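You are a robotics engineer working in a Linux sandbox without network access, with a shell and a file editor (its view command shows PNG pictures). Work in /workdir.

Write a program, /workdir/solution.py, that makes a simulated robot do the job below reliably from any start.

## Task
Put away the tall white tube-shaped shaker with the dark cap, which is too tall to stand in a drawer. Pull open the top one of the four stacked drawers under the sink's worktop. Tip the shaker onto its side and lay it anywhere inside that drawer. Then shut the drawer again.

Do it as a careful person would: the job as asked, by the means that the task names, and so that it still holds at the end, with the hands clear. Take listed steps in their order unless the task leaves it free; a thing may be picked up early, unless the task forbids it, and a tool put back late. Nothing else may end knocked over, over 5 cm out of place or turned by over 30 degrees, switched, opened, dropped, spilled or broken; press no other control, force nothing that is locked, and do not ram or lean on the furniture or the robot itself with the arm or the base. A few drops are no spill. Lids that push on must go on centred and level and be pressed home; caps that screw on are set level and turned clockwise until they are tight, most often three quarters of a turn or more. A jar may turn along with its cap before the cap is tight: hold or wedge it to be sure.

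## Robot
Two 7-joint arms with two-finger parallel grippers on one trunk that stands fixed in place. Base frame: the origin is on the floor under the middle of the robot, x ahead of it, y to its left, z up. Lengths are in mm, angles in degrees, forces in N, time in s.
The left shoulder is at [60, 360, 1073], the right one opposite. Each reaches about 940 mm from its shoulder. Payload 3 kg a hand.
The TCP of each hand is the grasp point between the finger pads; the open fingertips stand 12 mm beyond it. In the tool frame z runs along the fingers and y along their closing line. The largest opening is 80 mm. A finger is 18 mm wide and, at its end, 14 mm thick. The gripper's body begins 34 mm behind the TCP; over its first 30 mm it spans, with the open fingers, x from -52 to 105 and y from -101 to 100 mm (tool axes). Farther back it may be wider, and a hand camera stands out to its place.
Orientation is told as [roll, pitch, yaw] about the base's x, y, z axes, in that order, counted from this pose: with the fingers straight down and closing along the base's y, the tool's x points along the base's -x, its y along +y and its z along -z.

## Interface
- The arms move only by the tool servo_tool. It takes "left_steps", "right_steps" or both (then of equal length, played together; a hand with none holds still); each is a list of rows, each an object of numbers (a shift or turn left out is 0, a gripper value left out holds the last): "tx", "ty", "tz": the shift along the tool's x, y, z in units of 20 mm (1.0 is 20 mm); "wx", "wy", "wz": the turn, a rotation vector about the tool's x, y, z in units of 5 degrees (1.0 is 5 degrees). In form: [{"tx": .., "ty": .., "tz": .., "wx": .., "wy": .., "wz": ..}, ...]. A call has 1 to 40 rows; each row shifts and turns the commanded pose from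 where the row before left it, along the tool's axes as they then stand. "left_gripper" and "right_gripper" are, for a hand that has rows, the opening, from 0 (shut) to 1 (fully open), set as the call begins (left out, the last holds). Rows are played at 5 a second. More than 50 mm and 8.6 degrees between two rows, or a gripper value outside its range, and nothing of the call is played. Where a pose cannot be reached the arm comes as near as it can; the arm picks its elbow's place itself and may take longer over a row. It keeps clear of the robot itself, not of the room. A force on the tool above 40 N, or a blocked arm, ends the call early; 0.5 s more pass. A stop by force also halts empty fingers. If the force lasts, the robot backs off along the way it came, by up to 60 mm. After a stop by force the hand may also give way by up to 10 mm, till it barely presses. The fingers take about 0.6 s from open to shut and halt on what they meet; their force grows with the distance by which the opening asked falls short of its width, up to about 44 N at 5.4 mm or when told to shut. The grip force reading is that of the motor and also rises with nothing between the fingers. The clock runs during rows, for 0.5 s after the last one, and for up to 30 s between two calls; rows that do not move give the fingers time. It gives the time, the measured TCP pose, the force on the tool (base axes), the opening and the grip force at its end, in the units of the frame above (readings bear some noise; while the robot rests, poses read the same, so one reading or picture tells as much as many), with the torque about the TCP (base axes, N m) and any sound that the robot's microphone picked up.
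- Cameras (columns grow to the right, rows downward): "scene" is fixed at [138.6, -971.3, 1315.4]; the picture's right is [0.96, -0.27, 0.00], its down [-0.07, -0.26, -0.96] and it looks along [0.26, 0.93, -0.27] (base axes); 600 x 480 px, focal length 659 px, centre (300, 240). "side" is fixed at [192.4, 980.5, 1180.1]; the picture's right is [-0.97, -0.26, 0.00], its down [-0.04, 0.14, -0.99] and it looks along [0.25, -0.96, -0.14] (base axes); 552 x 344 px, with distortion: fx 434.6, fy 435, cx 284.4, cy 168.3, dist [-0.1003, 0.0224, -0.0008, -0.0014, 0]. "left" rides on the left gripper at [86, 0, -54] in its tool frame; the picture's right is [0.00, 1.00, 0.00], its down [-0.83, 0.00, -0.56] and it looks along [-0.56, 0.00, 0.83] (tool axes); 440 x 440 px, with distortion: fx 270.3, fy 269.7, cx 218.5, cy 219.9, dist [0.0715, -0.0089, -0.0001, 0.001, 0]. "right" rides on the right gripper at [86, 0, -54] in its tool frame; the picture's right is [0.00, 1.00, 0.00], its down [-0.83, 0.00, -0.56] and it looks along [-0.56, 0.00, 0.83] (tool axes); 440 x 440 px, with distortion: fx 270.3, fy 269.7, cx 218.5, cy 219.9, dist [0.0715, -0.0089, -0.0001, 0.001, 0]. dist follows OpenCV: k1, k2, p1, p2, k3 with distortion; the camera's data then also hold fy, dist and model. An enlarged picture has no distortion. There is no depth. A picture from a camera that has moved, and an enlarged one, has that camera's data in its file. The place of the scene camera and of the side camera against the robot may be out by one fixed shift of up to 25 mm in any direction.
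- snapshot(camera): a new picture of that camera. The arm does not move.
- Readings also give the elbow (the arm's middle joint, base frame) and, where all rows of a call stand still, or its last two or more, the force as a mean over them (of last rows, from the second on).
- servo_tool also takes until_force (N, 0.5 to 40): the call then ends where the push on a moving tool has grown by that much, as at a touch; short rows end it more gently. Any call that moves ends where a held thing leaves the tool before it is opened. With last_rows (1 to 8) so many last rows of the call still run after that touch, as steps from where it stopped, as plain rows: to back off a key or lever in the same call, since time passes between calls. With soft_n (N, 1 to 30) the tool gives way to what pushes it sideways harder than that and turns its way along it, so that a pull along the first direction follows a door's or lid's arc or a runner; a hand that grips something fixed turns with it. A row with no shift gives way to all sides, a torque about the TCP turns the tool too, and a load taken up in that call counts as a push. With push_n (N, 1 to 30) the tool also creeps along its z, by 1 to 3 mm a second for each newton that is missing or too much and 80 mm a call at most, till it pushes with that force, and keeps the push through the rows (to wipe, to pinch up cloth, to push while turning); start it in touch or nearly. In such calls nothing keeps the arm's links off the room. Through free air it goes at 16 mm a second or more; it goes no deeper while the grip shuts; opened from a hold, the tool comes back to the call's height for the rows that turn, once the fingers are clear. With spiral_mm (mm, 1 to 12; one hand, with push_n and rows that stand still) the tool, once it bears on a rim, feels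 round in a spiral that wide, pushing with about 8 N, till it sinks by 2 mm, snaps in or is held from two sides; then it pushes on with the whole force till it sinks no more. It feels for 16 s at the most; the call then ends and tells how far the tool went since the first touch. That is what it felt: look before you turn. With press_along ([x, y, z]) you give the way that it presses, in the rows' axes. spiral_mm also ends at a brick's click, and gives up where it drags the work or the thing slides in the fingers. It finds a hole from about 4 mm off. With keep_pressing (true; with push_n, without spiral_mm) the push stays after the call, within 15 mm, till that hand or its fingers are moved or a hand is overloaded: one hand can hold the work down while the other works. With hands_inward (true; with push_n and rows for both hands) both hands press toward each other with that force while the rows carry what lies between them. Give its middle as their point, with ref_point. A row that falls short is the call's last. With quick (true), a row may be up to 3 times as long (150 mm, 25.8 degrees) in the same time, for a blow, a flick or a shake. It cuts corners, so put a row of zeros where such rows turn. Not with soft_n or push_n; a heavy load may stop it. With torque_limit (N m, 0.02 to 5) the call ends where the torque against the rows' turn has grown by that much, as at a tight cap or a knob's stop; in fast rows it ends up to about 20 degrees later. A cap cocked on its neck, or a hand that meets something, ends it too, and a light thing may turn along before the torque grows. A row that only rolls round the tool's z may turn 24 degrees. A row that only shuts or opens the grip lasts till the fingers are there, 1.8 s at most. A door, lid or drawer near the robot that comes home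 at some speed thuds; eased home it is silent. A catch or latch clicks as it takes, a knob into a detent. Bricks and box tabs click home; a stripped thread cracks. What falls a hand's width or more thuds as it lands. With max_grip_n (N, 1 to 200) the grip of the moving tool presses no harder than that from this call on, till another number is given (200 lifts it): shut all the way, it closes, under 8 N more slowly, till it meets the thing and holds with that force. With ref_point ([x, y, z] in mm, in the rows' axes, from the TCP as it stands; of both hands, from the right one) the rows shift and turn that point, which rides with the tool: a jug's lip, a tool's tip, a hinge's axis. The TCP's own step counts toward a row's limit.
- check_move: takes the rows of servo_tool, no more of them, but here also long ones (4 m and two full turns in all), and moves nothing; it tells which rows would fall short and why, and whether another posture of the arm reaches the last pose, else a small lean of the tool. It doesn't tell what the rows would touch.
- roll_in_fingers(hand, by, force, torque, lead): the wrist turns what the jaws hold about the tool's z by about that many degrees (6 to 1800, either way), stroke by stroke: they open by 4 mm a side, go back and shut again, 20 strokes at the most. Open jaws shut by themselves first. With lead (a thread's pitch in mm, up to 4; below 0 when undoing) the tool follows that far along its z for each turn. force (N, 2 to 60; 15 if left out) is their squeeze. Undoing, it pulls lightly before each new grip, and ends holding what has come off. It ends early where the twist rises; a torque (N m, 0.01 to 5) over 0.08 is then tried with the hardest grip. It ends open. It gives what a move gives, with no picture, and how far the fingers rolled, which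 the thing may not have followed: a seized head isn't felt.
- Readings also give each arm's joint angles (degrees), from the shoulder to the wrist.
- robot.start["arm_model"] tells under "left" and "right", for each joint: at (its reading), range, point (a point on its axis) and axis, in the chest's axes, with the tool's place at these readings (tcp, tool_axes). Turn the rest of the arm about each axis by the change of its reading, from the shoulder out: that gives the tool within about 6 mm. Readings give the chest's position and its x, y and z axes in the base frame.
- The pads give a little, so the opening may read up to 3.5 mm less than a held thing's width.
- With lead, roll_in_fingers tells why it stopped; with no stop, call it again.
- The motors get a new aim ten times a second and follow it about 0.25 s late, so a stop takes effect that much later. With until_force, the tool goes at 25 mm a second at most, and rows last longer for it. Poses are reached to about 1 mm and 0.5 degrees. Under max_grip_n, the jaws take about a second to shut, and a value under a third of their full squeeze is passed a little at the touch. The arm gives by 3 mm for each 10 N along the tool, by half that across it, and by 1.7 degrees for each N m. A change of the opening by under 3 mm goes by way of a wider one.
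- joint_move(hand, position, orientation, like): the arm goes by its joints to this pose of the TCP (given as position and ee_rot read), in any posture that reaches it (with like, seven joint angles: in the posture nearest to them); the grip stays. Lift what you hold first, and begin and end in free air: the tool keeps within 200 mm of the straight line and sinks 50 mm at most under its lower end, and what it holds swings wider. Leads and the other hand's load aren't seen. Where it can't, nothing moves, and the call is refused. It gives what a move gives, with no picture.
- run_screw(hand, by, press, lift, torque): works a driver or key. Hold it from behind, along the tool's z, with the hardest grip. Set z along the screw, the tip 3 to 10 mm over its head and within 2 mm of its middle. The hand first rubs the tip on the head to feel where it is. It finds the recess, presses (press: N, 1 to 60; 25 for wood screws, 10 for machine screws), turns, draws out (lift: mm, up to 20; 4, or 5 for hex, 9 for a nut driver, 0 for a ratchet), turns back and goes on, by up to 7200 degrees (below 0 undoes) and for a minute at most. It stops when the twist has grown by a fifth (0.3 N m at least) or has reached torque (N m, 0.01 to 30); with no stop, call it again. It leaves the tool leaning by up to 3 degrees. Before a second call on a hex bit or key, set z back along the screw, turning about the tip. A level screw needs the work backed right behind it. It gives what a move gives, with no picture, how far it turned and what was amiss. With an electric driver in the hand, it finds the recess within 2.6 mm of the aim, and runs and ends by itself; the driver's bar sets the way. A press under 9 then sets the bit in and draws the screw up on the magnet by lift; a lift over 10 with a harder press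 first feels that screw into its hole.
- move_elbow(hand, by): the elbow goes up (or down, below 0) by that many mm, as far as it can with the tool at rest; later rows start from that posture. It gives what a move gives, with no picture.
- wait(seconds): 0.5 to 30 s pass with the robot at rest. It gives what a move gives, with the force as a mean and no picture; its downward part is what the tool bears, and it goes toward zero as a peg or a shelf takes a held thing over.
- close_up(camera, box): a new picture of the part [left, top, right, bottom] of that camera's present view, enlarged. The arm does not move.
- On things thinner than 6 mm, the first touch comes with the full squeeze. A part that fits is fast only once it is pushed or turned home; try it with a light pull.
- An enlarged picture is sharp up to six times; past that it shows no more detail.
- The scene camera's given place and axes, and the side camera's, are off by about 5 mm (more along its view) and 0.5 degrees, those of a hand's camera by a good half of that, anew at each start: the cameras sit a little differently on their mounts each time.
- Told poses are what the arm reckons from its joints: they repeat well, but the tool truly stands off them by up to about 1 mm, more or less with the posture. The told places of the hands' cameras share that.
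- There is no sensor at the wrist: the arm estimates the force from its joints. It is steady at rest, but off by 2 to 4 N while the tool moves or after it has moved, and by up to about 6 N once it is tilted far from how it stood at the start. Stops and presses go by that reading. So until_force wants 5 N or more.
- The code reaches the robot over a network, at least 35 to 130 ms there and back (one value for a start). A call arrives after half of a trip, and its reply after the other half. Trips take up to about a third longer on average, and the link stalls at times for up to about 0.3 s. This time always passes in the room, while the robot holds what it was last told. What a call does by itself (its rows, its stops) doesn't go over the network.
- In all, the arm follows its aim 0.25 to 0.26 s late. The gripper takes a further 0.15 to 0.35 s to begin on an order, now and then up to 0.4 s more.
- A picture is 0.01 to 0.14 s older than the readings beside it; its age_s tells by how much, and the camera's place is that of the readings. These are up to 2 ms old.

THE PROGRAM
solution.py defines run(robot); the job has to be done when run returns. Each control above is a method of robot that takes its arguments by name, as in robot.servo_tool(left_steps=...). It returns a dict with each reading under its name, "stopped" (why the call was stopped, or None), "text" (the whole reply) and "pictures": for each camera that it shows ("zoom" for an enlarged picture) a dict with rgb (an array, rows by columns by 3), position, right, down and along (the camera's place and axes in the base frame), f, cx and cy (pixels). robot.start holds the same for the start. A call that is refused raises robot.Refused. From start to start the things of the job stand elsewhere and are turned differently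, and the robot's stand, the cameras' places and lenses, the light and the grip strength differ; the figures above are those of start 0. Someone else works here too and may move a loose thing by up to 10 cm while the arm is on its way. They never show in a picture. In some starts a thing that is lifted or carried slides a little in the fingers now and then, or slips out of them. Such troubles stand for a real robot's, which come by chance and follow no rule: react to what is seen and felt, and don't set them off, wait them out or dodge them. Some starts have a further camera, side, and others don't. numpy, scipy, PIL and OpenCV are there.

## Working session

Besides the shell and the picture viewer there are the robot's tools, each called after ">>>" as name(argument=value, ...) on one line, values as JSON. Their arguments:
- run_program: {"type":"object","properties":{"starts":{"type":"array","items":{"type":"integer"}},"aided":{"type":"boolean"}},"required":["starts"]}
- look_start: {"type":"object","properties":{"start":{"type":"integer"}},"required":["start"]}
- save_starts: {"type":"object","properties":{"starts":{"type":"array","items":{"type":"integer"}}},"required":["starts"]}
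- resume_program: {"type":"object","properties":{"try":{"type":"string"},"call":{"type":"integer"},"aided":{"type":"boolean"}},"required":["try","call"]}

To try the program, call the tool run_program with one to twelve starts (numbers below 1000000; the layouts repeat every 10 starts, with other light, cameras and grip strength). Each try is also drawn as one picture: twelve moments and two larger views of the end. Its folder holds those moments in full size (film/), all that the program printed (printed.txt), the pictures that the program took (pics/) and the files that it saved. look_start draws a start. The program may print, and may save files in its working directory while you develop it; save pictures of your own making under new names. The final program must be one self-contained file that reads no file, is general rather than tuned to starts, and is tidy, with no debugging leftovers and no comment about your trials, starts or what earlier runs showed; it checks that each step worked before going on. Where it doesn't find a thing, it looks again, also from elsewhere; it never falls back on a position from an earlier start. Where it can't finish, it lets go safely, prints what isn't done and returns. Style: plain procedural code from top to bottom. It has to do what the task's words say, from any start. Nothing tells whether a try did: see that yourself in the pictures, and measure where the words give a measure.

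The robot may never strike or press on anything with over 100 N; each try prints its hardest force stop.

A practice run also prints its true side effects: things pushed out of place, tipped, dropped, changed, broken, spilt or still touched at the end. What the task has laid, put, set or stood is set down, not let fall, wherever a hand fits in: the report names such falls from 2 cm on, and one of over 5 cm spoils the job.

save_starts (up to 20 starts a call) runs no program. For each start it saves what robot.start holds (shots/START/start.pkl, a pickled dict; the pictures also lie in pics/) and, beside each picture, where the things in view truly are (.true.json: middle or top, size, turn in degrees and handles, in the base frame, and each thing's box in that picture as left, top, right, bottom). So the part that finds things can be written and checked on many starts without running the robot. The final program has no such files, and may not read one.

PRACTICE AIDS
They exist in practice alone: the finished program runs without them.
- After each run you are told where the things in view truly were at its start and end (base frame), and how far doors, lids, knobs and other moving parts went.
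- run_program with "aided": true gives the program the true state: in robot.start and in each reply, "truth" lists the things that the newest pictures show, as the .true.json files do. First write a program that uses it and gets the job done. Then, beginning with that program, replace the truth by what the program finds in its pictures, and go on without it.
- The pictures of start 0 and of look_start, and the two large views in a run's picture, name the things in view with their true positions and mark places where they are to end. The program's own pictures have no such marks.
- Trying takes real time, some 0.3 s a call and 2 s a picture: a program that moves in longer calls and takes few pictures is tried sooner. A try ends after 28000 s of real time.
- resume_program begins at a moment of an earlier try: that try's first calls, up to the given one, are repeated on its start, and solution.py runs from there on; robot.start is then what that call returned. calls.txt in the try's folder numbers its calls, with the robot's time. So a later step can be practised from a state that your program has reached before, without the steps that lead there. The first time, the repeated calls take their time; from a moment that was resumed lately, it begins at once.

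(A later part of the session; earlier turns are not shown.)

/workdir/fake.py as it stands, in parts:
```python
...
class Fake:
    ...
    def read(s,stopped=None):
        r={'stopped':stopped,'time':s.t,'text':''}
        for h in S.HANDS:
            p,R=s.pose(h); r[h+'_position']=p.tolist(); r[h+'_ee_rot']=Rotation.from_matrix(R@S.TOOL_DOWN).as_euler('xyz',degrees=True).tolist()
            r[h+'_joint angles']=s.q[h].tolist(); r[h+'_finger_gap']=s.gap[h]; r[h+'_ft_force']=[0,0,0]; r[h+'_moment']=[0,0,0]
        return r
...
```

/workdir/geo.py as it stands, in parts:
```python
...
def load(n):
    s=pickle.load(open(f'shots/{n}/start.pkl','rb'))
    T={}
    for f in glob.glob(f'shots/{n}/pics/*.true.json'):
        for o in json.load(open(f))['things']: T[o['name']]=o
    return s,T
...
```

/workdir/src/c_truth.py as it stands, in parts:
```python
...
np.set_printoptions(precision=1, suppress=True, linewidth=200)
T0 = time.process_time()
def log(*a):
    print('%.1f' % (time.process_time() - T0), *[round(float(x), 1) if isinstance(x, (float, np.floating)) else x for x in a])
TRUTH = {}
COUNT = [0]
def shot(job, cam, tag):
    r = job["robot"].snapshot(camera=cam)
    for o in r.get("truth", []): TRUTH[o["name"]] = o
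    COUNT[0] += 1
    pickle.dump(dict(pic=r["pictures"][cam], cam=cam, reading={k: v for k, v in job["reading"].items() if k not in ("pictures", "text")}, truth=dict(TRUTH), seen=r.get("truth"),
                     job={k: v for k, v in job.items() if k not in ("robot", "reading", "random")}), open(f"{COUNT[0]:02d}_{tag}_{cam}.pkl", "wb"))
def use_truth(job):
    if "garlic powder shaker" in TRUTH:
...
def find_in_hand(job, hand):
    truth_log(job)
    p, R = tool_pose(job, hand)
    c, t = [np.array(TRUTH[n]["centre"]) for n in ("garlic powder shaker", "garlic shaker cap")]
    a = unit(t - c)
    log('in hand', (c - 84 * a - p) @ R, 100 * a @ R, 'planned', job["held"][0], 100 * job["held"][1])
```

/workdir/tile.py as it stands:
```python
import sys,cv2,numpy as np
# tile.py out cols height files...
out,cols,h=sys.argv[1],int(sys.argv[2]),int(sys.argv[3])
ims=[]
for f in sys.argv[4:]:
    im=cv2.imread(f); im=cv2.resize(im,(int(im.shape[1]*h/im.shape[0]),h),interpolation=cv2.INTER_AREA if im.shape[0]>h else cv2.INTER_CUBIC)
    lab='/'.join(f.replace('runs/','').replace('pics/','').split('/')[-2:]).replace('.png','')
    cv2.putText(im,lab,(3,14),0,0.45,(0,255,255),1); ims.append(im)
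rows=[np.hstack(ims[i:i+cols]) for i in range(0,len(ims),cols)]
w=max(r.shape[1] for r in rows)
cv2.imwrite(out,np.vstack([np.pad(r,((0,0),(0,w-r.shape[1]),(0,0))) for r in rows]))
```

```bash
cd /workdir && cat > pk.py <<'EOF'
import sys,pickle,cv2,numpy as np,glob
# pk.py out cols h pkl...
out,cols,h=sys.argv[1],int(sys.argv[2]),int(sys.argv[3]); ims=[]
for f in sys.argv[4:]:
    im=pickle.load(open(f,'rb'))['pic']['rgb'][:,:,::-1]; im=cv2.resize(im,(int(im.shape[1]*h/im.shape[0]),h),interpolation=cv2.INTER_AREA if im.shape[0]>h else cv2.INTER_CUBIC)
    cv2.putText(im,f.replace('runs/','').replace('.pkl','').replace('_start','s'),(3,14),0,0.42,(0,255,0),1); ims.append(im)
rows=[np.hstack(ims[i:i+cols]) for i in range(0,len(ims),cols)]
w=max(r.shape[1] for r in rows)
cv2.imwrite(out,np.vstack([np.pad(r,((0,0),(0,w-r.shape[1]),(0,0))) for r in rows]))
EOF
python3 pk.py v/a.png 6 330 runs/006_start[1-9]/0[12]_survey*.pkl; ls runs/006_start8/*.pkl
```

```text
runs/006_start8/01_survey_left.pkl
runs/006_start8/02_survey_right.pkl
runs/006_start8/03_knob_right.pkl
runs/006_start8/04_knob_left.pkl
runs/006_start8/05_survey_left.pkl
runs/006_start8/06_survey_right.pkl
runs/006_start8/07_near_right.pkl
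runs/006_start8/08_near_right.pkl
runs/006_start8/09_near_right.pkl
runs/006_start8/10_log_left.pkl
runs/006_start8/11_log_right.pkl
runs/006_start8/12_log_left.pkl
runs/006_start8/13_log_right.pkl
runs/006_start8/14_log_left.pkl
runs/006_start8/15_log_right.pkl
runs/006_start8/16_survey_left.pkl
runs/006_start8/17_survey_right.pkl
runs/006_start8/18_knob_left.pkl
runs/006_start8/19_survey_left.pkl
runs/006_start8/20_survey_right.pkl
```

View /workdir/v/a.png

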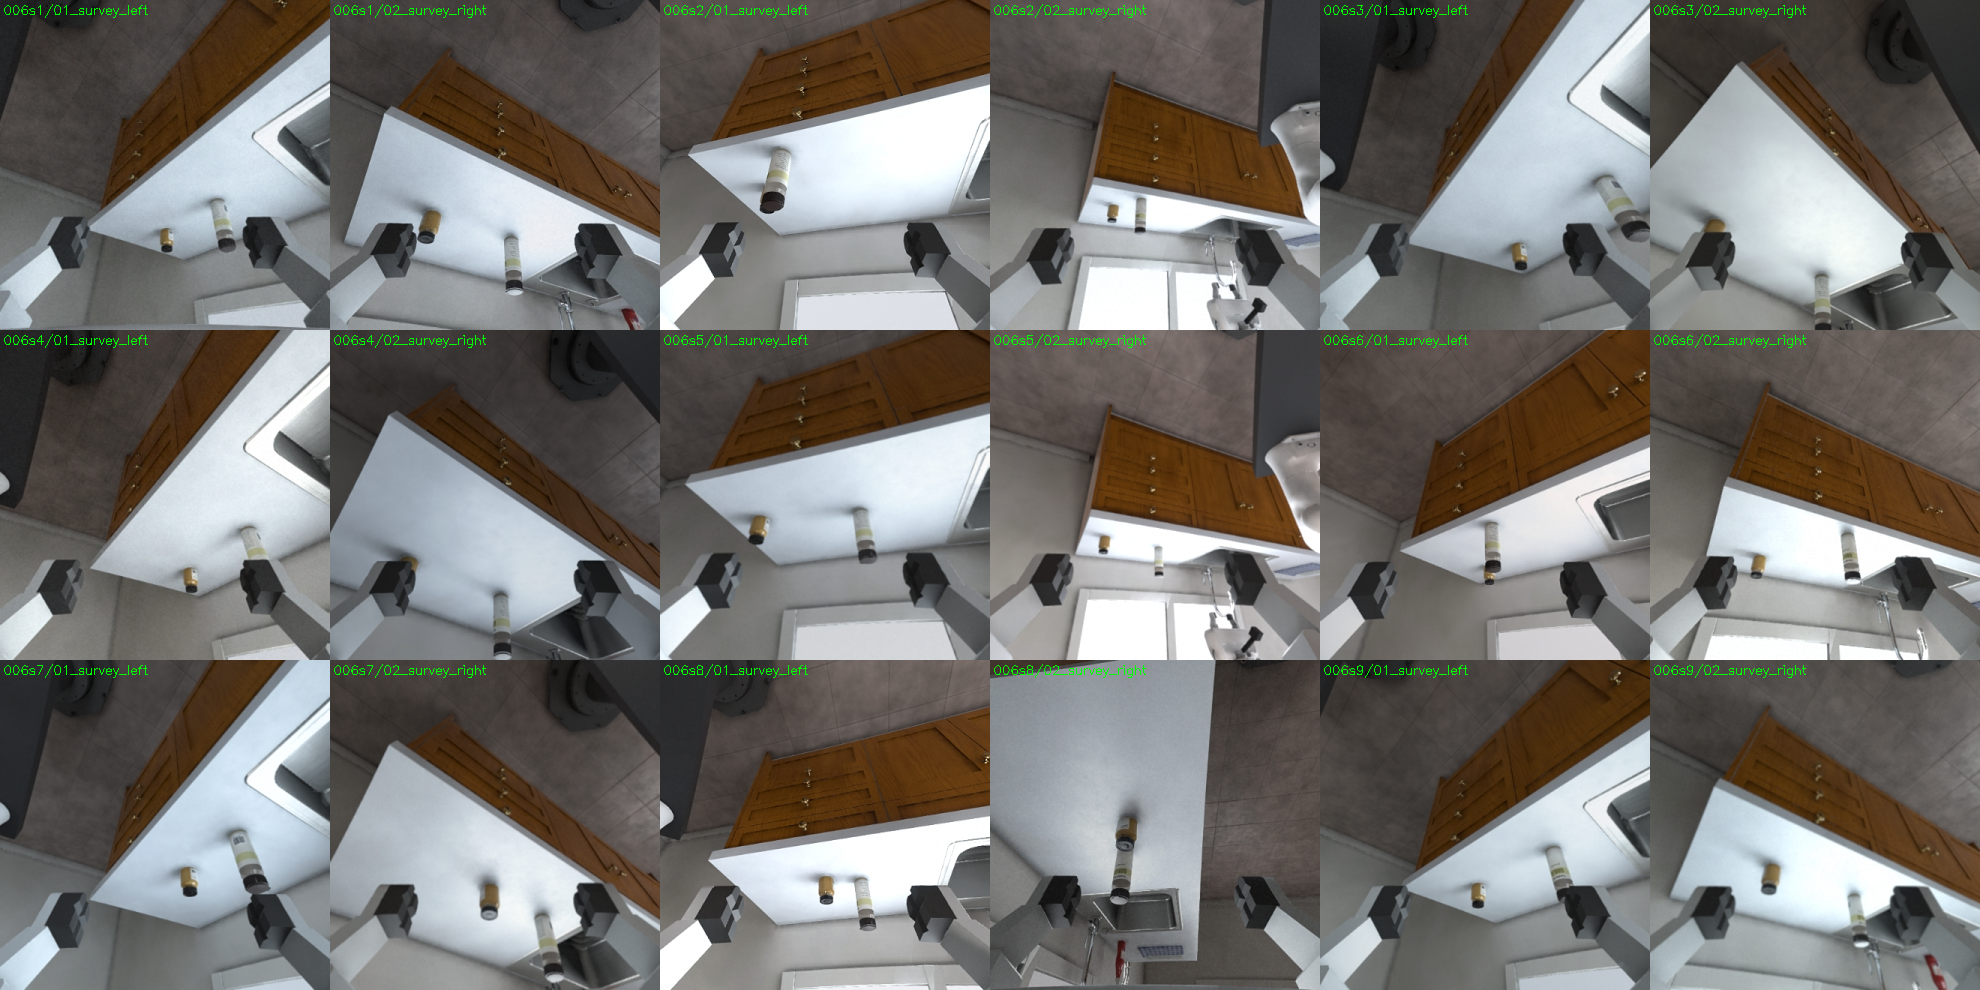

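```bash
cd /workdir && python3 tile.py v/a.png 6 270 $(for n in 10 11 12 13 14 15 16 17 18 19; do echo shots/$n/pics/000_scene.png shots/$n/pics/000_left.png shots/$n/pics/000_right.png; done)
```

```text
(no output)
```

View /workdir/v/a.png

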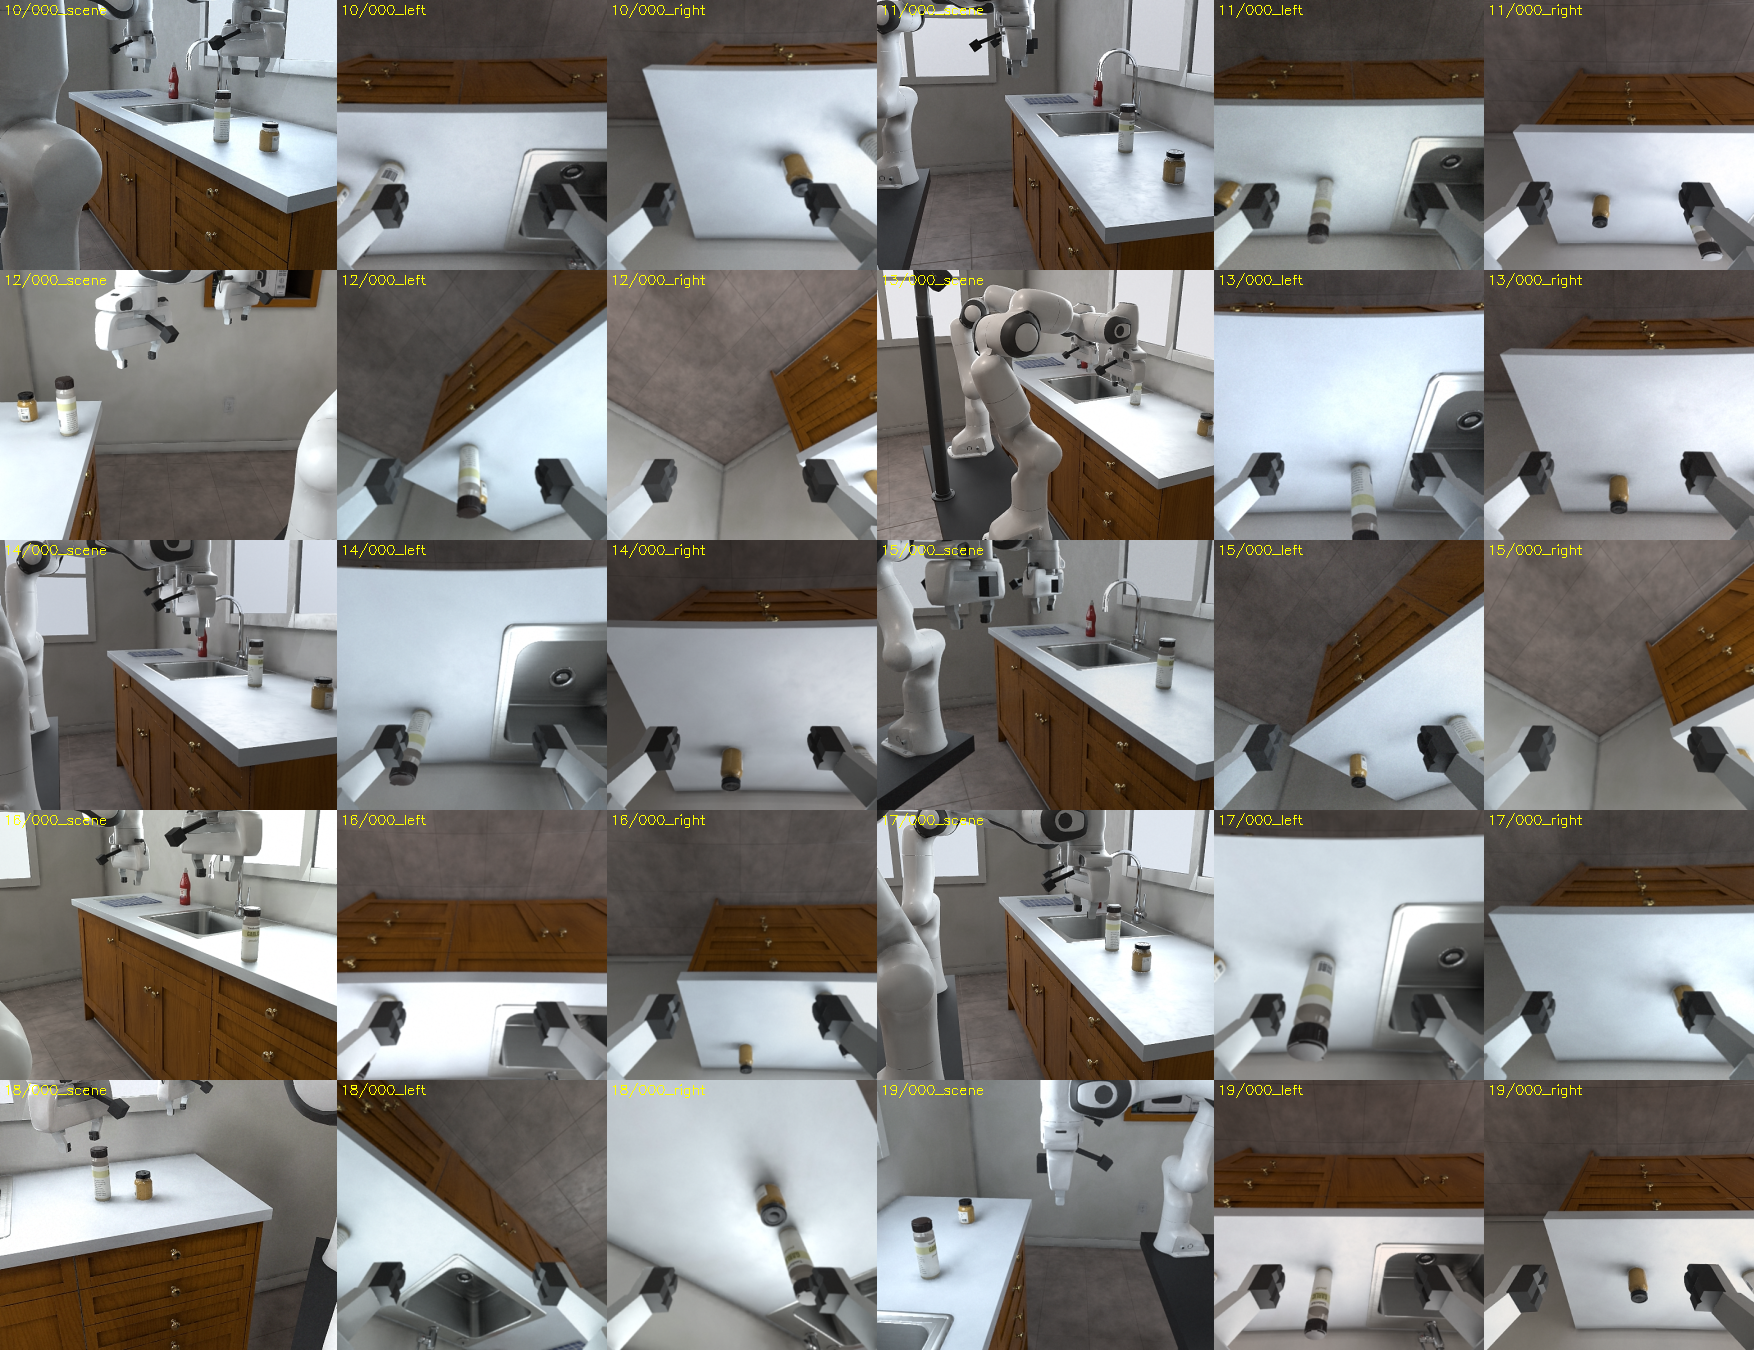

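```bash
cd /workdir && python3 pk.py v/a.png 6 330 $(for n in 1 7 8; do ls runs/006_start$n/*near*.pkl; h=left; [ $n = 8 ] && h=right; ls runs/006_start$n/*log_$h.pkl; done); python3 pk.py v/b.png 7 280 runs/006_start[1-9]/*knob*.pkl
```

```text
(no output)
```

View /workdir/v/a.png

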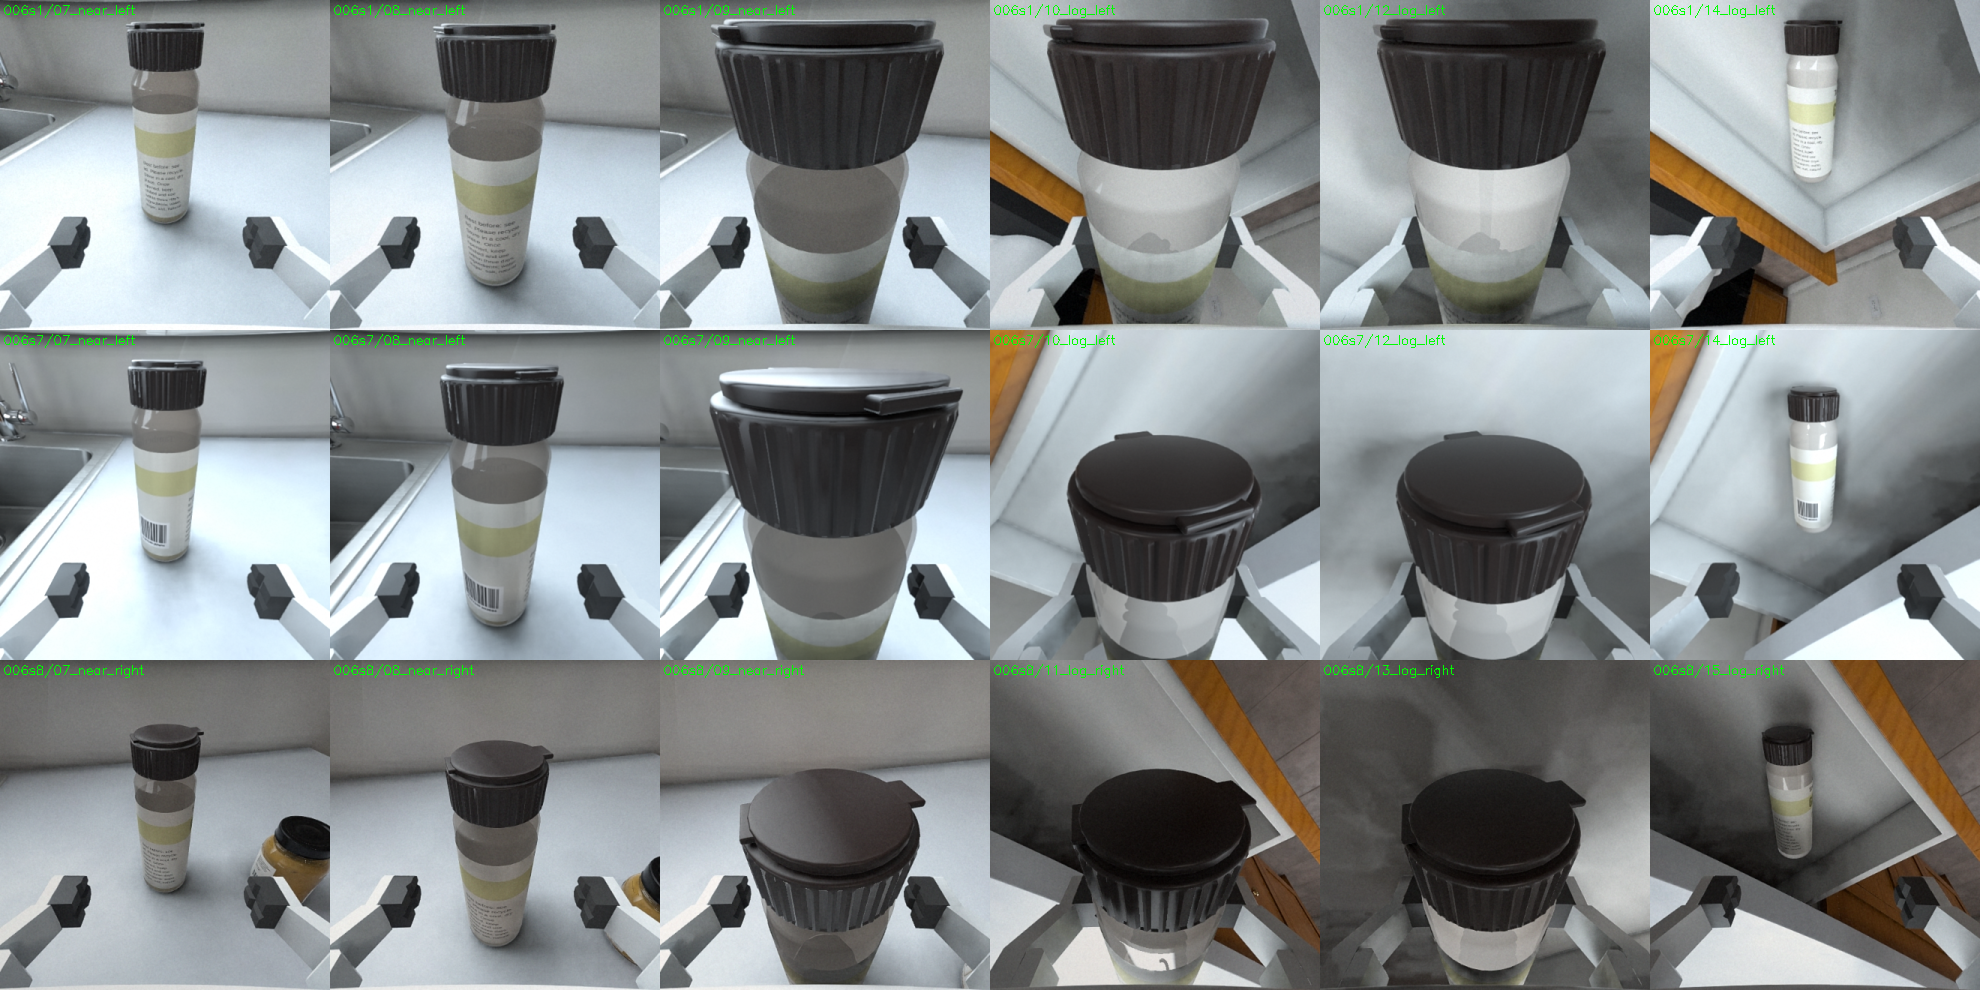

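View /workdir/v/b.png

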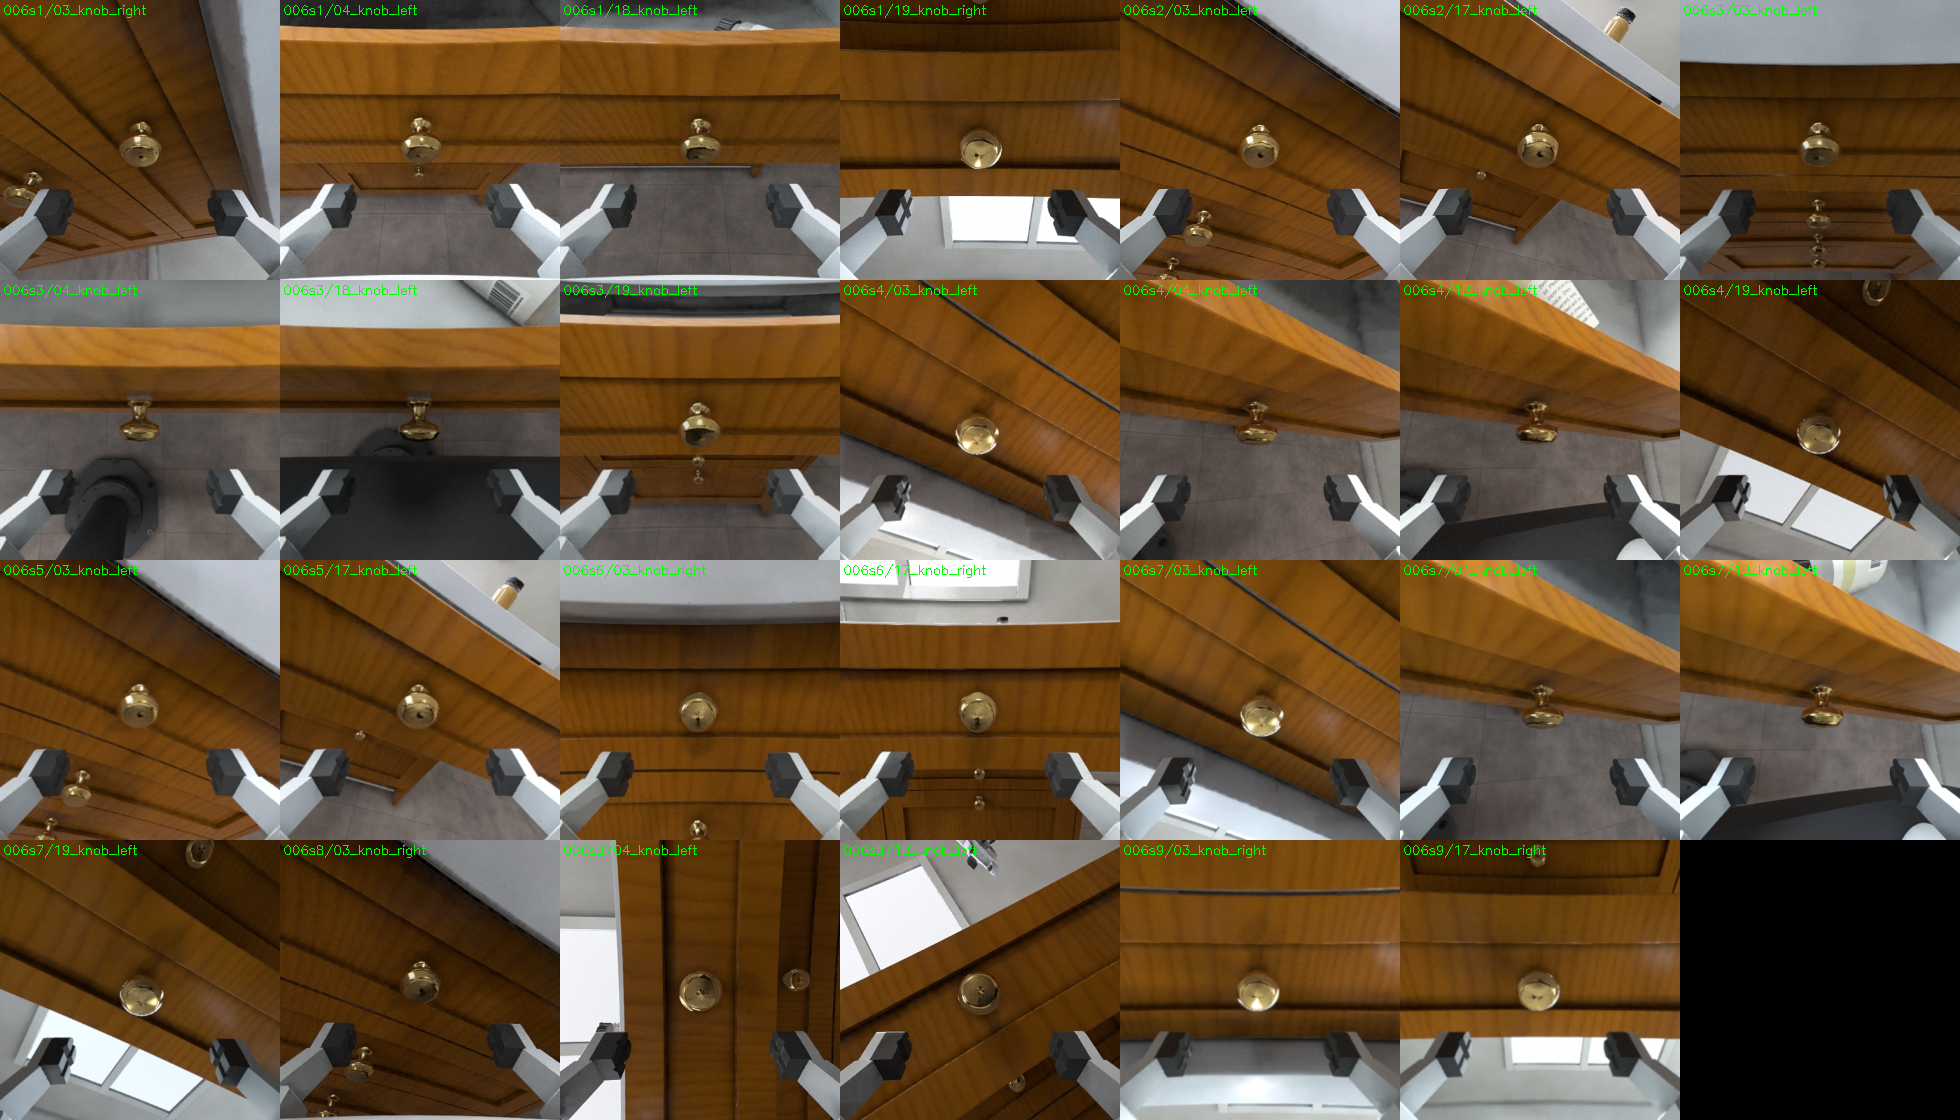

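```bash
cd /workdir && python3 - <<'EOF'
s=open('src/c_truth.py').read()
s=s.replace("""    print('%.1f' % (time.process_time() - T0), *[round(float(x), 1) if isinstance(x, (float, np.floating)) else x for x in a])""",
"""    print('%.1f' % (time.process_time() - T0), *[round(float(x), 1) if isinstance(x, (float, np.floating)) else x for x in a], file=LOGFILE, flush=True)""")
s=s.replace("T0 = time.process_time()","T0 = time.process_time()\nLOGFILE = open('log.txt', 'w')\nimport warnings; warnings.simplefilter('ignore')")
s=s.replace("""    for o in r.get("truth", []): TRUTH[o["name"]] = o
    COUNT""","""    for o in r.get("truth", []):
        if o["name"] in ("garlic powder shaker", "mustard jar") and o["name"] in TRUTH and job["held"] is None and np.linalg.norm(np.subtract(o["centre"], TRUTH[o["name"]]["centre"])) > 4 and o["centre"][2] > 900:
            print('MOVED', tag, o["name"], TRUTH[o["name"]]["centre"], o["centre"], o["tilt"], job["reading"]["time"])
        TRUTH[o["name"]] = o
    COUNT""")
s=s.replace("""    log('in hand',""","""    print('in hand',""")
open('src/c_truth.py','w').write(s)
EOF
cat src/a_head.py src/b_plan.py src/c_truth.py src/d_task.py > solution.py
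```

```text
(no output)
```

>>> run_program(starts=[10,11,12,13,14,15,16,17,18,19], aided=true)

```text
start 10: the program ran to its end; ended at 182 s after 112 calls; force stops 0; side effects: none; picture: runs/007_start10/film.png
truly, at the start (base frame, mm): top sink unit drawer middle [825.0, -28.0, 778.0], slid to 0.0 (shut 0.0, open 475.0); garlic powder shaker middle [731.0, 117.0, 994.0], turned 116.0 degrees; garlic shaker flip lid middle [732.0, 118.0, 1084.0], turned to -0.0 degrees (shut 0.0, open 135.0); garlic shaker cap middle [731.0, 117.0, 1071.0], turned 116.0 degrees; lid middle [800.0, -43.0, 993.0], turned 90.0 degrees; mustard jar middle [800.0, -43.0, 953.0], turned 90.0 degrees
truly, at the end (base frame, mm): top sink unit drawer middle [825.0, -28.0, 778.0], slid to 0.1 (shut 0.0, open 475.0); garlic powder shaker middle [764.0, -27.0, 787.0], turned -140.0 degrees
truly, parts that move: top sink unit drawer slides from 0 (shut) to 475 (open) mm: 0 at the start, 0 to 298.9 on the way, 0.1 at the end; garlic shaker flip lid turns from 0 (shut) to 135 (open) degrees: -0 at the start, -0 to -0 on the way, -0 at the end; second sink unit drawer slides from 0 (shut) to 475 (open) mm: 0 at the start, 0 to 0 on the way, 0 at the end; third sink unit drawer slides from 0 (shut) to 475 (open) mm: 0 at the start, 0 to 0 on the way, 0 at the end
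in hand [-85.2  -0.6  10.5] [100.    0.5  -1. ] planned [-89.2   0.2   2.6] [100.  -0.  -0.]

start 11: the program ran to its end; ended at 188 s after 114 calls; force stops 0; side effects: none; picture: runs/007_start11/film.png
truly, at the start (base frame, mm): top sink unit drawer middle [875.0, -178.0, 778.0], slid to 0.0 (shut 0.0, open 475.0); garlic powder shaker middle [906.0, 27.0, 994.0], turned 41.0 degrees; garlic shaker flip lid middle [907.0, 26.0, 1084.0], turned to -0.0 degrees (shut 0.0, open 135.0); garlic shaker cap middle [906.0, 27.0, 1071.0], turned 41.0 degrees
truly, at the end (base frame, mm): top sink unit drawer middle [875.0, -178.0, 778.0], slid to 0.0 (shut 0.0, open 475.0); garlic powder shaker middle [803.0, -277.0, 786.0], turned 142.0 degrees
truly, parts that move: top sink unit drawer slides from 0 (shut) to 475 (open) mm: 0 at the start, 0 to 298 on the way, 0 at the end; garlic shaker flip lid turns from 0 (shut) to 135 (open) degrees: -0 at the start, -0 to -0 on the way, 0 at the end; second sink unit drawer slides from 0 (shut) to 475 (open) mm: 0 at the start, 0 to 0 on the way, 0 at the end; third sink unit drawer slides from 0 (shut) to 475 (open) mm: 0 at the start, 0 to 0 on the way, 0 at the end
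in hand [-89.6  -1.6   1. ] [100.   1.   0.] planned [-90.3  -0.    1. ] [100.  -0.   0.]

start 12: the program ran to its end; ended at 120 s after 76 calls; force stops 0; side effects: none; picture: runs/007_start12/film.png
truly, at the start (base frame, mm): top sink unit drawer middle [851.0, 669.0, 778.0], slid to 0.0 (shut 0.0, open 475.0); garlic powder shaker middle [767.0, 503.0, 994.0], turned 32.0 degrees; garlic shaker flip lid middle [768.0, 502.0, 1084.0], turned to -0.0 degrees (shut 0.0, open 135.0); garlic shaker cap middle [767.0, 503.0, 1071.0], turned 32.0 degrees
truly, at the end (base frame, mm): top sink unit drawer middle [851.0, 669.0, 778.0], slid to 0.0 (shut 0.0, open 475.0); garlic powder shaker middle [848.0, 583.0, 786.0], turned 89.0 degrees
truly, parts that move: top sink unit drawer slides from 0 (shut) to 475 (open) mm: 0 at the start, 0 to 297.9 on the way, 0 at the end; garlic shaker flip lid turns from 0 (shut) to 135 (open) degrees: -0 at the start, -0 to -0 on the way, 0 at the end; second sink unit drawer slides from 0 (shut) to 475 (open) mm: 0 at the start, 0 to 0 on the way, 0 at the end; third sink unit drawer slides from 0 (shut) to 475 (open) mm: 0 at the start, 0 to 0 on the way, 0 at the end
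in hand [-91.2  -0.1   1.6] [100.   0.   0.] planned [-89.5   0.5   2.1] [100.   0.  -0.]

start 13: the program crashed; ended at 124 s after 83 calls; force stops 2, the hardest at 40 N; side effects: none; picture: runs/007_start13/film.png
truly, at the start (base frame, mm): top sink unit drawer middle [725.0, -129.0, 778.0], slid to 0.0 (shut 0.0, open 475.0); garlic powder shaker middle [856.0, 213.0, 994.0], turned 70.0 degrees; garlic shaker flip lid middle [857.0, 213.0, 1084.0], turned to -0.0 degrees (shut 0.0, open 135.0); garlic shaker cap middle [856.0, 213.0, 1071.0], turned 70.0 degrees
truly, at the end (base frame, mm): top sink unit drawer middle [589.0, -129.0, 778.0], slid to 136.7 (shut 0.0, open 475.0); garlic powder shaker middle [342.0, -105.0, 26.0], turned 102.0 degrees
truly, parts that move: top sink unit drawer slides from 0 (shut) to 475 (open) mm: 0 at the start, 0 to 149.3 on the way, 136.7 at the end; garlic shaker flip lid turns from 0 (shut) to 135 (open) degrees: -0 at the start, -0 to -0 on the way, -0 at the end; second sink unit drawer slides from 0 (shut) to 475 (open) mm: 0 at the start, 0 to 0 on the way, 0 at the end; third sink unit drawer slides from 0 (shut) to 475 (open) mm: 0 at the start, 0 to 0 on the way, 0 at the end; tap lever turns from 0 (shut) to 40 (open) degrees: -0 at the start, -0 to -0 on the way, -0 at the end; tap spout turns from 0 (shut) to 60 (open) degrees: 0 at the start, 0 to 0 on the way, 0 at the end
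in hand [-88.5  -0.    1.7] [100.    0.2  -0.3] planned [-89.7  -0.6   2. ] [100.   -0.1  -0.7]
Traceback (most recent call last):
  File "solution.py", line 713, in run
    slide_drawer(job, 0)
    ~~~~~~~~~~~~^^^^^^^^
  File "solution.py", line 557, in slide_drawer
    hand = slide_stage(job, goal)
  File "solution.py", line 572, in slide_stage
    grip_knob(job, hand, from_unit(job, -job["opening"], 0, KNOB_HEIGHT))
    ~~~~~~~~~^^^^^^^^^^^^^^^^^^^^^^^^^^^^^^^^^^^^^^^^^^^^^^^^^^^^^^^^^^^^
  File "solution.py", line 546, in grip_knob
    raise Trouble(f"the fingers shut to {finger_gap(job, hand):.0f} mm, not on the knob")
<run_path>.Trouble: the fingers shut to 0 mm, not on the knob

start 14: the program ran to its end; ended at 191 s after 119 calls; force stops 0; side effects: none; picture: runs/007_start14/film.png
truly, at the start (base frame, mm): top sink unit drawer middle [775.0, -178.0, 778.0], slid to 0.0 (shut 0.0, open 475.0); garlic powder shaker middle [889.0, 70.0, 994.0], turned 36.0 degrees; garlic shaker flip lid middle [890.0, 69.0, 1084.0], turned to -0.0 degrees (shut 0.0, open 135.0); garlic shaker cap middle [889.0, 70.0, 1071.0], turned 36.0 degrees; lid middle [909.0, -280.0, 993.0], turned 90.0 degrees; mustard jar middle [909.0, -280.0, 953.0], turned 90.0 degrees
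truly, at the end (base frame, mm): top sink unit drawer middle [775.0, -178.0, 778.0], slid to 0.0 (shut 0.0, open 475.0); garlic powder shaker middle [711.0, -185.0, 786.0], turned 141.0 degrees
truly, parts that move: top sink unit drawer slides from 0 (shut) to 475 (open) mm: 0 at the start, 0 to 299.9 on the way, 0 at the end; garlic shaker flip lid turns from 0 (shut) to 135 (open) degrees: -0 at the start, -0 to -0 on the way, 0 at the end; second sink unit drawer slides from 0 (shut) to 475 (open) mm: 0 at the start, 0 to 0 on the way, 0 at the end; third sink unit drawer slides from 0 (shut) to 475 (open) mm: 0 at the start, 0 to 0 on the way, 0 at the end
in hand [-90.    0.    0.8] [100.    0.    0.2] planned [-89.1   0.2   2.6] [100.   -0.1   0.1]

start 15: the program ran to its end; ended at 115 s after 74 calls; force stops 0; side effects: none; picture: runs/007_start15/film.png
truly, at the start (base frame, mm): top sink unit drawer middle [851.0, 669.0, 778.0], slid to 0.0 (shut 0.0, open 475.0); garlic powder shaker middle [767.0, 795.0, 994.0], turned 78.0 degrees
truly, at the end (base frame, mm): top sink unit drawer middle [851.0, 669.0, 778.0], slid to 0.3 (shut 0.0, open 475.0); garlic powder shaker middle [813.0, 628.0, 786.0], turned -89.0 degrees
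truly, parts that move: top sink unit drawer slides from 0 (shut) to 475 (open) mm: 0 at the start, 0 to 298.6 on the way, 0.3 at the end; second sink unit drawer slides from 0 (shut) to 475 (open) mm: 0 at the start, 0 to 0 on the way, 0 at the end; third sink unit drawer slides from 0 (shut) to 475 (open) mm: 0 at the start, 0 to 0 on the way, 0 at the end; garlic shaker flip lid turns from 0 (shut) to 135 (open) degrees: -0 at the start, -0 to -0 on the way, 0 at the end
in hand [-90.8   0.    1.1] [100.    0.    0.2] planned [-90.1  -0.9   2.1] [100.  -0.   0.]

start 16: the program ran to its end; ended at 130 s after 79 calls; force stops 0; side effects: none; picture: runs/007_start16/film.png
truly, at the start (base frame, mm): top sink unit drawer middle [1075.0, -128.0, 778.0], slid to 0.0 (shut 0.0, open 475.0); garlic powder shaker middle [898.0, 24.0, 994.0], turned -22.0 degrees; garlic shaker flip lid middle [898.0, 23.0, 1084.0], turned to -0.0 degrees (shut 0.0, open 135.0); garlic shaker cap middle [898.0, 24.0, 1071.0], turned -22.0 degrees
truly, at the end (base frame, mm): top sink unit drawer middle [1075.0, -128.0, 778.0], slid to 0.2 (shut 0.0, open 475.0); garlic powder shaker middle [1015.0, -70.0, 786.0], turned -50.0 degrees
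truly, parts that move: top sink unit drawer slides from 0 (shut) to 475 (open) mm: 0 at the start, 0 to 297.8 on the way, 0.2 at the end; garlic shaker flip lid turns from 0 (shut) to 135 (open) degrees: -0 at the start, -0 to -0 on the way, 0 at the end; second sink unit drawer slides from 0 (shut) to 475 (open) mm: 0 at the start, 0 to 0 on the way, 0 at the end; third sink unit drawer slides from 0 (shut) to 475 (open) mm: 0 at the start, 0 to 0 on the way, 0 at the end
in hand [-91.4   0.5   1.2] [100.    0.2   1.3] planned [-90.2  -0.7   1.8] [100.    0.3   0.4]

start 17: the program ran to its end; ended at 196 s after 119 calls; force stops 0; side effects: none; picture: runs/007_start17/film.png
truly, at the start (base frame, mm): top sink unit drawer middle [775.0, -179.0, 778.0], slid to 0.0 (shut 0.0, open 475.0); garlic powder shaker middle [755.0, 147.0, 994.0], turned 123.0 degrees; garlic shaker flip lid middle [756.0, 148.0, 1084.0], turned to -0.0 degrees (shut 0.0, open 135.0); garlic shaker cap middle [755.0, 147.0, 1071.0], turned 123.0 degrees; lid middle [750.0, -86.0, 993.0], turned 90.0 degrees; mustard jar middle [750.0, -86.0, 953.0], turned 90.0 degrees
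truly, at the end (base frame, mm): top sink unit drawer middle [775.0, -179.0, 778.0], slid to 0.0 (shut 0.0, open 475.0); garlic powder shaker middle [716.0, -189.0, 786.0], turned 140.0 degrees
truly, parts that move: top sink unit drawer slides from 0 (shut) to 475 (open) mm: 0 at the start, 0 to 299.4 on the way, 0 at the end; garlic shaker flip lid turns from 0 (shut) to 135 (open) degrees: -0 at the start, -0 to 0.1 on the way, 0 at the end; second sink unit drawer slides from 0 (shut) to 475 (open) mm: 0 at the start, 0 to 0 on the way, 0 at the end; third sink unit drawer slides from 0 (shut) to 475 (open) mm: 0 at the start, 0 to 0 on the way, 0 at the end; tap lever turns from 0 (shut) to 40 (open) degrees: -0 at the start, -0 to -0 on the way, -0 at the end; tap spout turns from 0 (shut) to 60 (open) degrees: 0 at the start, 0 to 0 on the way, 0 at the end
in hand [-89.6   0.1   2.4] [100.   -0.3  -0. ] planned [-89.5   0.1   2.4] [100.  -0.  -0.]

start 18: the program ran to its end; ended at 149 s after 95 calls; force stops 0; side effects: none; picture: runs/007_start18/film.png
truly, at the start (base frame, mm): top sink unit drawer middle [705.0, -250.0, 778.0], slid to 0.0 (shut 0.0, open 475.0); garlic powder shaker middle [834.0, -139.0, 994.0], turned -39.0 degrees; lid middle [715.0, -205.0, 993.0], turned 45.0 degrees; garlic shaker flip lid middle [834.0, -140.0, 1084.0], turned to -0.0 degrees (shut 0.0, open 135.0); garlic shaker cap middle [834.0, -139.0, 1071.0], turned -39.0 degrees; mustard jar middle [715.0, -205.0, 953.0], turned 45.0 degrees
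truly, at the end (base frame, mm): top sink unit drawer middle [705.0, -250.0, 778.0], slid to 0.0 (shut 0.0, open 475.0); garlic powder shaker middle [757.0, -123.0, 786.0], turned -89.0 degrees; lid middle [715.0, -205.0, 993.0], turned 45.0 degrees
truly, parts that move: top sink unit drawer slides from 0 (shut) to 475 (open) mm: 0 at the start, 0 to 252.8 on the way, 0 at the end; garlic shaker flip lid turns from 0 (shut) to 135 (open) degrees: -0 at the start, -0 to -0 on the way, 0 at the end; second sink unit drawer slides from 0 (shut) to 475 (open) mm: 0 at the start, 0 to 0 on the way, 0 at the end; third sink unit drawer slides from 0 (shut) to 475 (open) mm: 0 at the start, 0 to 0 on the way, 0 at the end
in hand [-121.4    0.8   12.9] [99.5 -0.8 -9.8] planned [-120.1    0.4   13.8] [ 99.5  -0.  -10.1]

start 19: the program ran to its end; ended at 126 s after 81 calls; force stops 0; side effects: none; picture: runs/007_start19/film.png
truly, at the start (base frame, mm): top sink unit drawer middle [925.0, -128.0, 778.0], slid to 0.0 (shut 0.0, open 475.0); garlic powder shaker middle [898.0, 173.0, 994.0], turned -93.0 degrees; garlic shaker flip lid middle [897.0, 173.0, 1084.0], turned to -0.0 degrees (shut 0.0, open 135.0); garlic shaker cap middle [898.0, 173.0, 1071.0], turned -93.0 degrees
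truly, at the end (base frame, mm): top sink unit drawer middle [925.0, -128.0, 778.0], slid to 0.1 (shut 0.0, open 475.0); garlic powder shaker middle [855.0, -131.0, 786.0], turned -40.0 degrees
truly, parts that move: top sink unit drawer slides from 0 (shut) to 475 (open) mm: 0 at the start, 0 to 300.2 on the way, 0.1 at the end; garlic shaker flip lid turns from 0 (shut) to 135 (open) degrees: -0 at the start, -0 to -0 on the way, 0 at the end; second sink unit drawer slides from 0 (shut) to 475 (open) mm: 0 at the start, 0 to 0 on the way, 0 at the end; third sink unit drawer slides from 0 (shut) to 475 (open) mm: 0 at the start, 0 to 0 on the way, 0 at the end
in hand [-89.1  -0.8   0.7] [100.    0.7   0.3] planned [-90.1  -0.    1.2] [100.   0.   0.]
```

```bash
cd /workdir && grep -v "^[0-9.]* leg" runs/007_start13/log.txt | cut -c1-260 | sed 's/; the commanded.*got//; s/np.float64//g; s/np.int64//g'; grep -n "stopped" runs/007_start13/calls.txt | cut -c1-300 | head; cat runs/007_start13/calls.txt | cut -c1-160 | sed -n 20,45p
```

```text
0.3 plan a viewpoint 1547 ((7.033836908410537), 'left', (9)) [ 11.9 -43.2  -5.3 126.5   1.8  92.1 -50.4] True
0.6 plan a viewpoint 1562 ((4.793605805492956), 'right', (8)) [ 10.5 -43.2  -6.3 126.7   3.6  87.6 -41.8] True
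1.1 plan the knob 93 ((41.259075773247346), 'left', (82)) [  52.6   44.2   15.5  115.9 -114.1   80.8  -23.8] True
1.1 stage 0.0 150.0 [ 1.  -0.  -0.2] [ 0.2 -0.   1. ]
1.1 knob [ 1.8  0.1 -0.7] 34.2 [0.9, -1.8, -2.6]
1.1 slid 149.3 None 34.2 [5.3, 0.4, -0.6] [0.28, -0.37, 0.22]
1.7 plan a viewpoint 857 ((15.636234045569585), 'left', (9)) [ 58.1 -54.3 -29.  125.3 -21.   97.7 -23.8] True
2.1 plan the knob 144 ((27.040222170865235), 'left', (78)) [ 67.3  22.8   1.8 128.4 -74.9  39.1 -46. ] True
2.1 stage 149.3 300.0 [ 0.6 -0.  -0.8] [ 0.8 -0.   0.6]
2.1 knob [2.3 0.5 0.2] 34.2 [1.5, 0.1, -1.2]
2.1 slid 300.3 None 34.0 [3.4, -2.0, -2.1] [0.13, 0.08, 0.12]
2.5 plan a viewpoint 901 ((13.47543703868873), 'left', (11)) [ 65.4 -74.2 -20.5 144.4 -49.7  88.1 -39.6] True
3.3 plan the shaker 863 ((17.337271286897234), 'left', (733)) [  42.7   35.7  -16.3  101.2 -103.8   65.4  -38.9] True
3.3 grasp left 300.0 1.0 0.0 90.0 [0.8 0.6 0. ]
3.3 gripped 51.0 [1.4, -1.8, -2.9] [0.29, -0.21, 0.08]
3.4 lifted None 51.0 [1.9, -3.0, -4.4] [0.32, -0.29, 0.24]
5.2 plan the drawer 1393 ((13.688309848371205), 'left', (156)) [ 36.7  20.1  26.1 110.6 -10.6  51.6 -72. ] True
5.2 lay [[-136.3  -50.   963.4]
 [-136.3  -50.   938.4]
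 [-136.3  -50.   918.4]
 [-136.3  -50.   903.4]
 [-136.3  -50.   888.4]
 [-136.3  -50.   878.4]
 [-136.3  -50.   868.4]
 [-136.3  -50.   858.4]
 [-136.3  -50.   848.4]
 [-134.3  -50.   838.4]
 [-134.3  -50.   828.4]
 [-134.3  -50.   808.4]
 [-134.3  -50.   788.4]] [ 0.8  0.6 -0. ]
5.2 [{'name': 'garlic powder shaker', 'centre': [353.0, -183.0, 962.0], 'size': [54.0, 54.0, 168.0], 'yaw': 130.0, 'tilt': 90, 'foot_top_z': [924.0, 1000.0]}, {'name': 'garlic shaker cap', 'centre': [412.0, -134.0, 962.0], 'size': [52.0, 52.0, 22.0], 'yaw': 13
5.3 laid stopped in row 8 (left hand): the force on the tool changed by as much as was asked [ -0.8   0.9 106.2] 51.0 [-0.6, -0.4, 0.5] [0.13, -0.21, -0.01]
5.3 [{'name': 'garlic powder shaker', 'centre': [355.0, -181.0, 893.0], 'size': [54.0, 54.0, 168.0], 'yaw': 130.0, 'tilt': 90, 'foot_top_z': [855.0, 931.0]}, {'name': 'garlic shaker cap', 'centre': [413.0, -132.0, 893.0], 'size': [52.0, 52.0, 22.0], 'yaw': 130
5.3 [{'name': 'garlic powder shaker', 'centre': [326.0, -190.0, 846.0], 'size': [54.0, 54.0, 168.0], 'yaw': 86.0, 'tilt': 53, 'foot_top_z': [765.0, 927.0]}, {'name': 'garlic shaker cap', 'centre': [374.0, -153.0, 893.0], 'size': [52.0, 52.0, 22.0], 'yaw': 86.0
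5.5 plan a viewpoint 1165 ((13.365018284576959), 'left', (9)) [ 38.2 -47.4 -20.  126.2 -10.6  93.5 -36.1] True
6.0 plan the knob 101 ((27.543485413044873), 'left', (78)) [ 79.1  19.8   8.8 132.8 -65.3  48.5 -38.3] True
6.1 stage 300.3 150.2 [ 0.6 -0.  -0.8] [0.8 0.  0.6]
6.1 knob [ 1.8 -0.2 -0.4] 0.0 [0.6, -1.7, -1.4]
20 30.1 s servo_tool
21 32.5 s servo_tool
22 34.2 s joint_move
23 35.5 s joint_move
24 36.8 s joint_move
25 38.1 s joint_move
26 40.4 s joint_move
27 42.5 s joint_move
28 44.4 s joint_move
29 46.0 s joint_move
30 46.0 s snapshot
31 48.4 s servo_tool
32 49.3 s servo_tool
33 52.1 s servo_tool
34 53.1 s servo_tool
35 56.3 s servo_tool
36 58.6 s servo_tool
37 60.0 s servo_tool
38 62.3 s servo_tool
39 64.4 s joint_move
40 65.8 s joint_move
41 67.1 s joint_move
42 68.5 s joint_move
43 68.5 s snapshot
44 68.5 s snapshot
45 71.8 s joint_move
```

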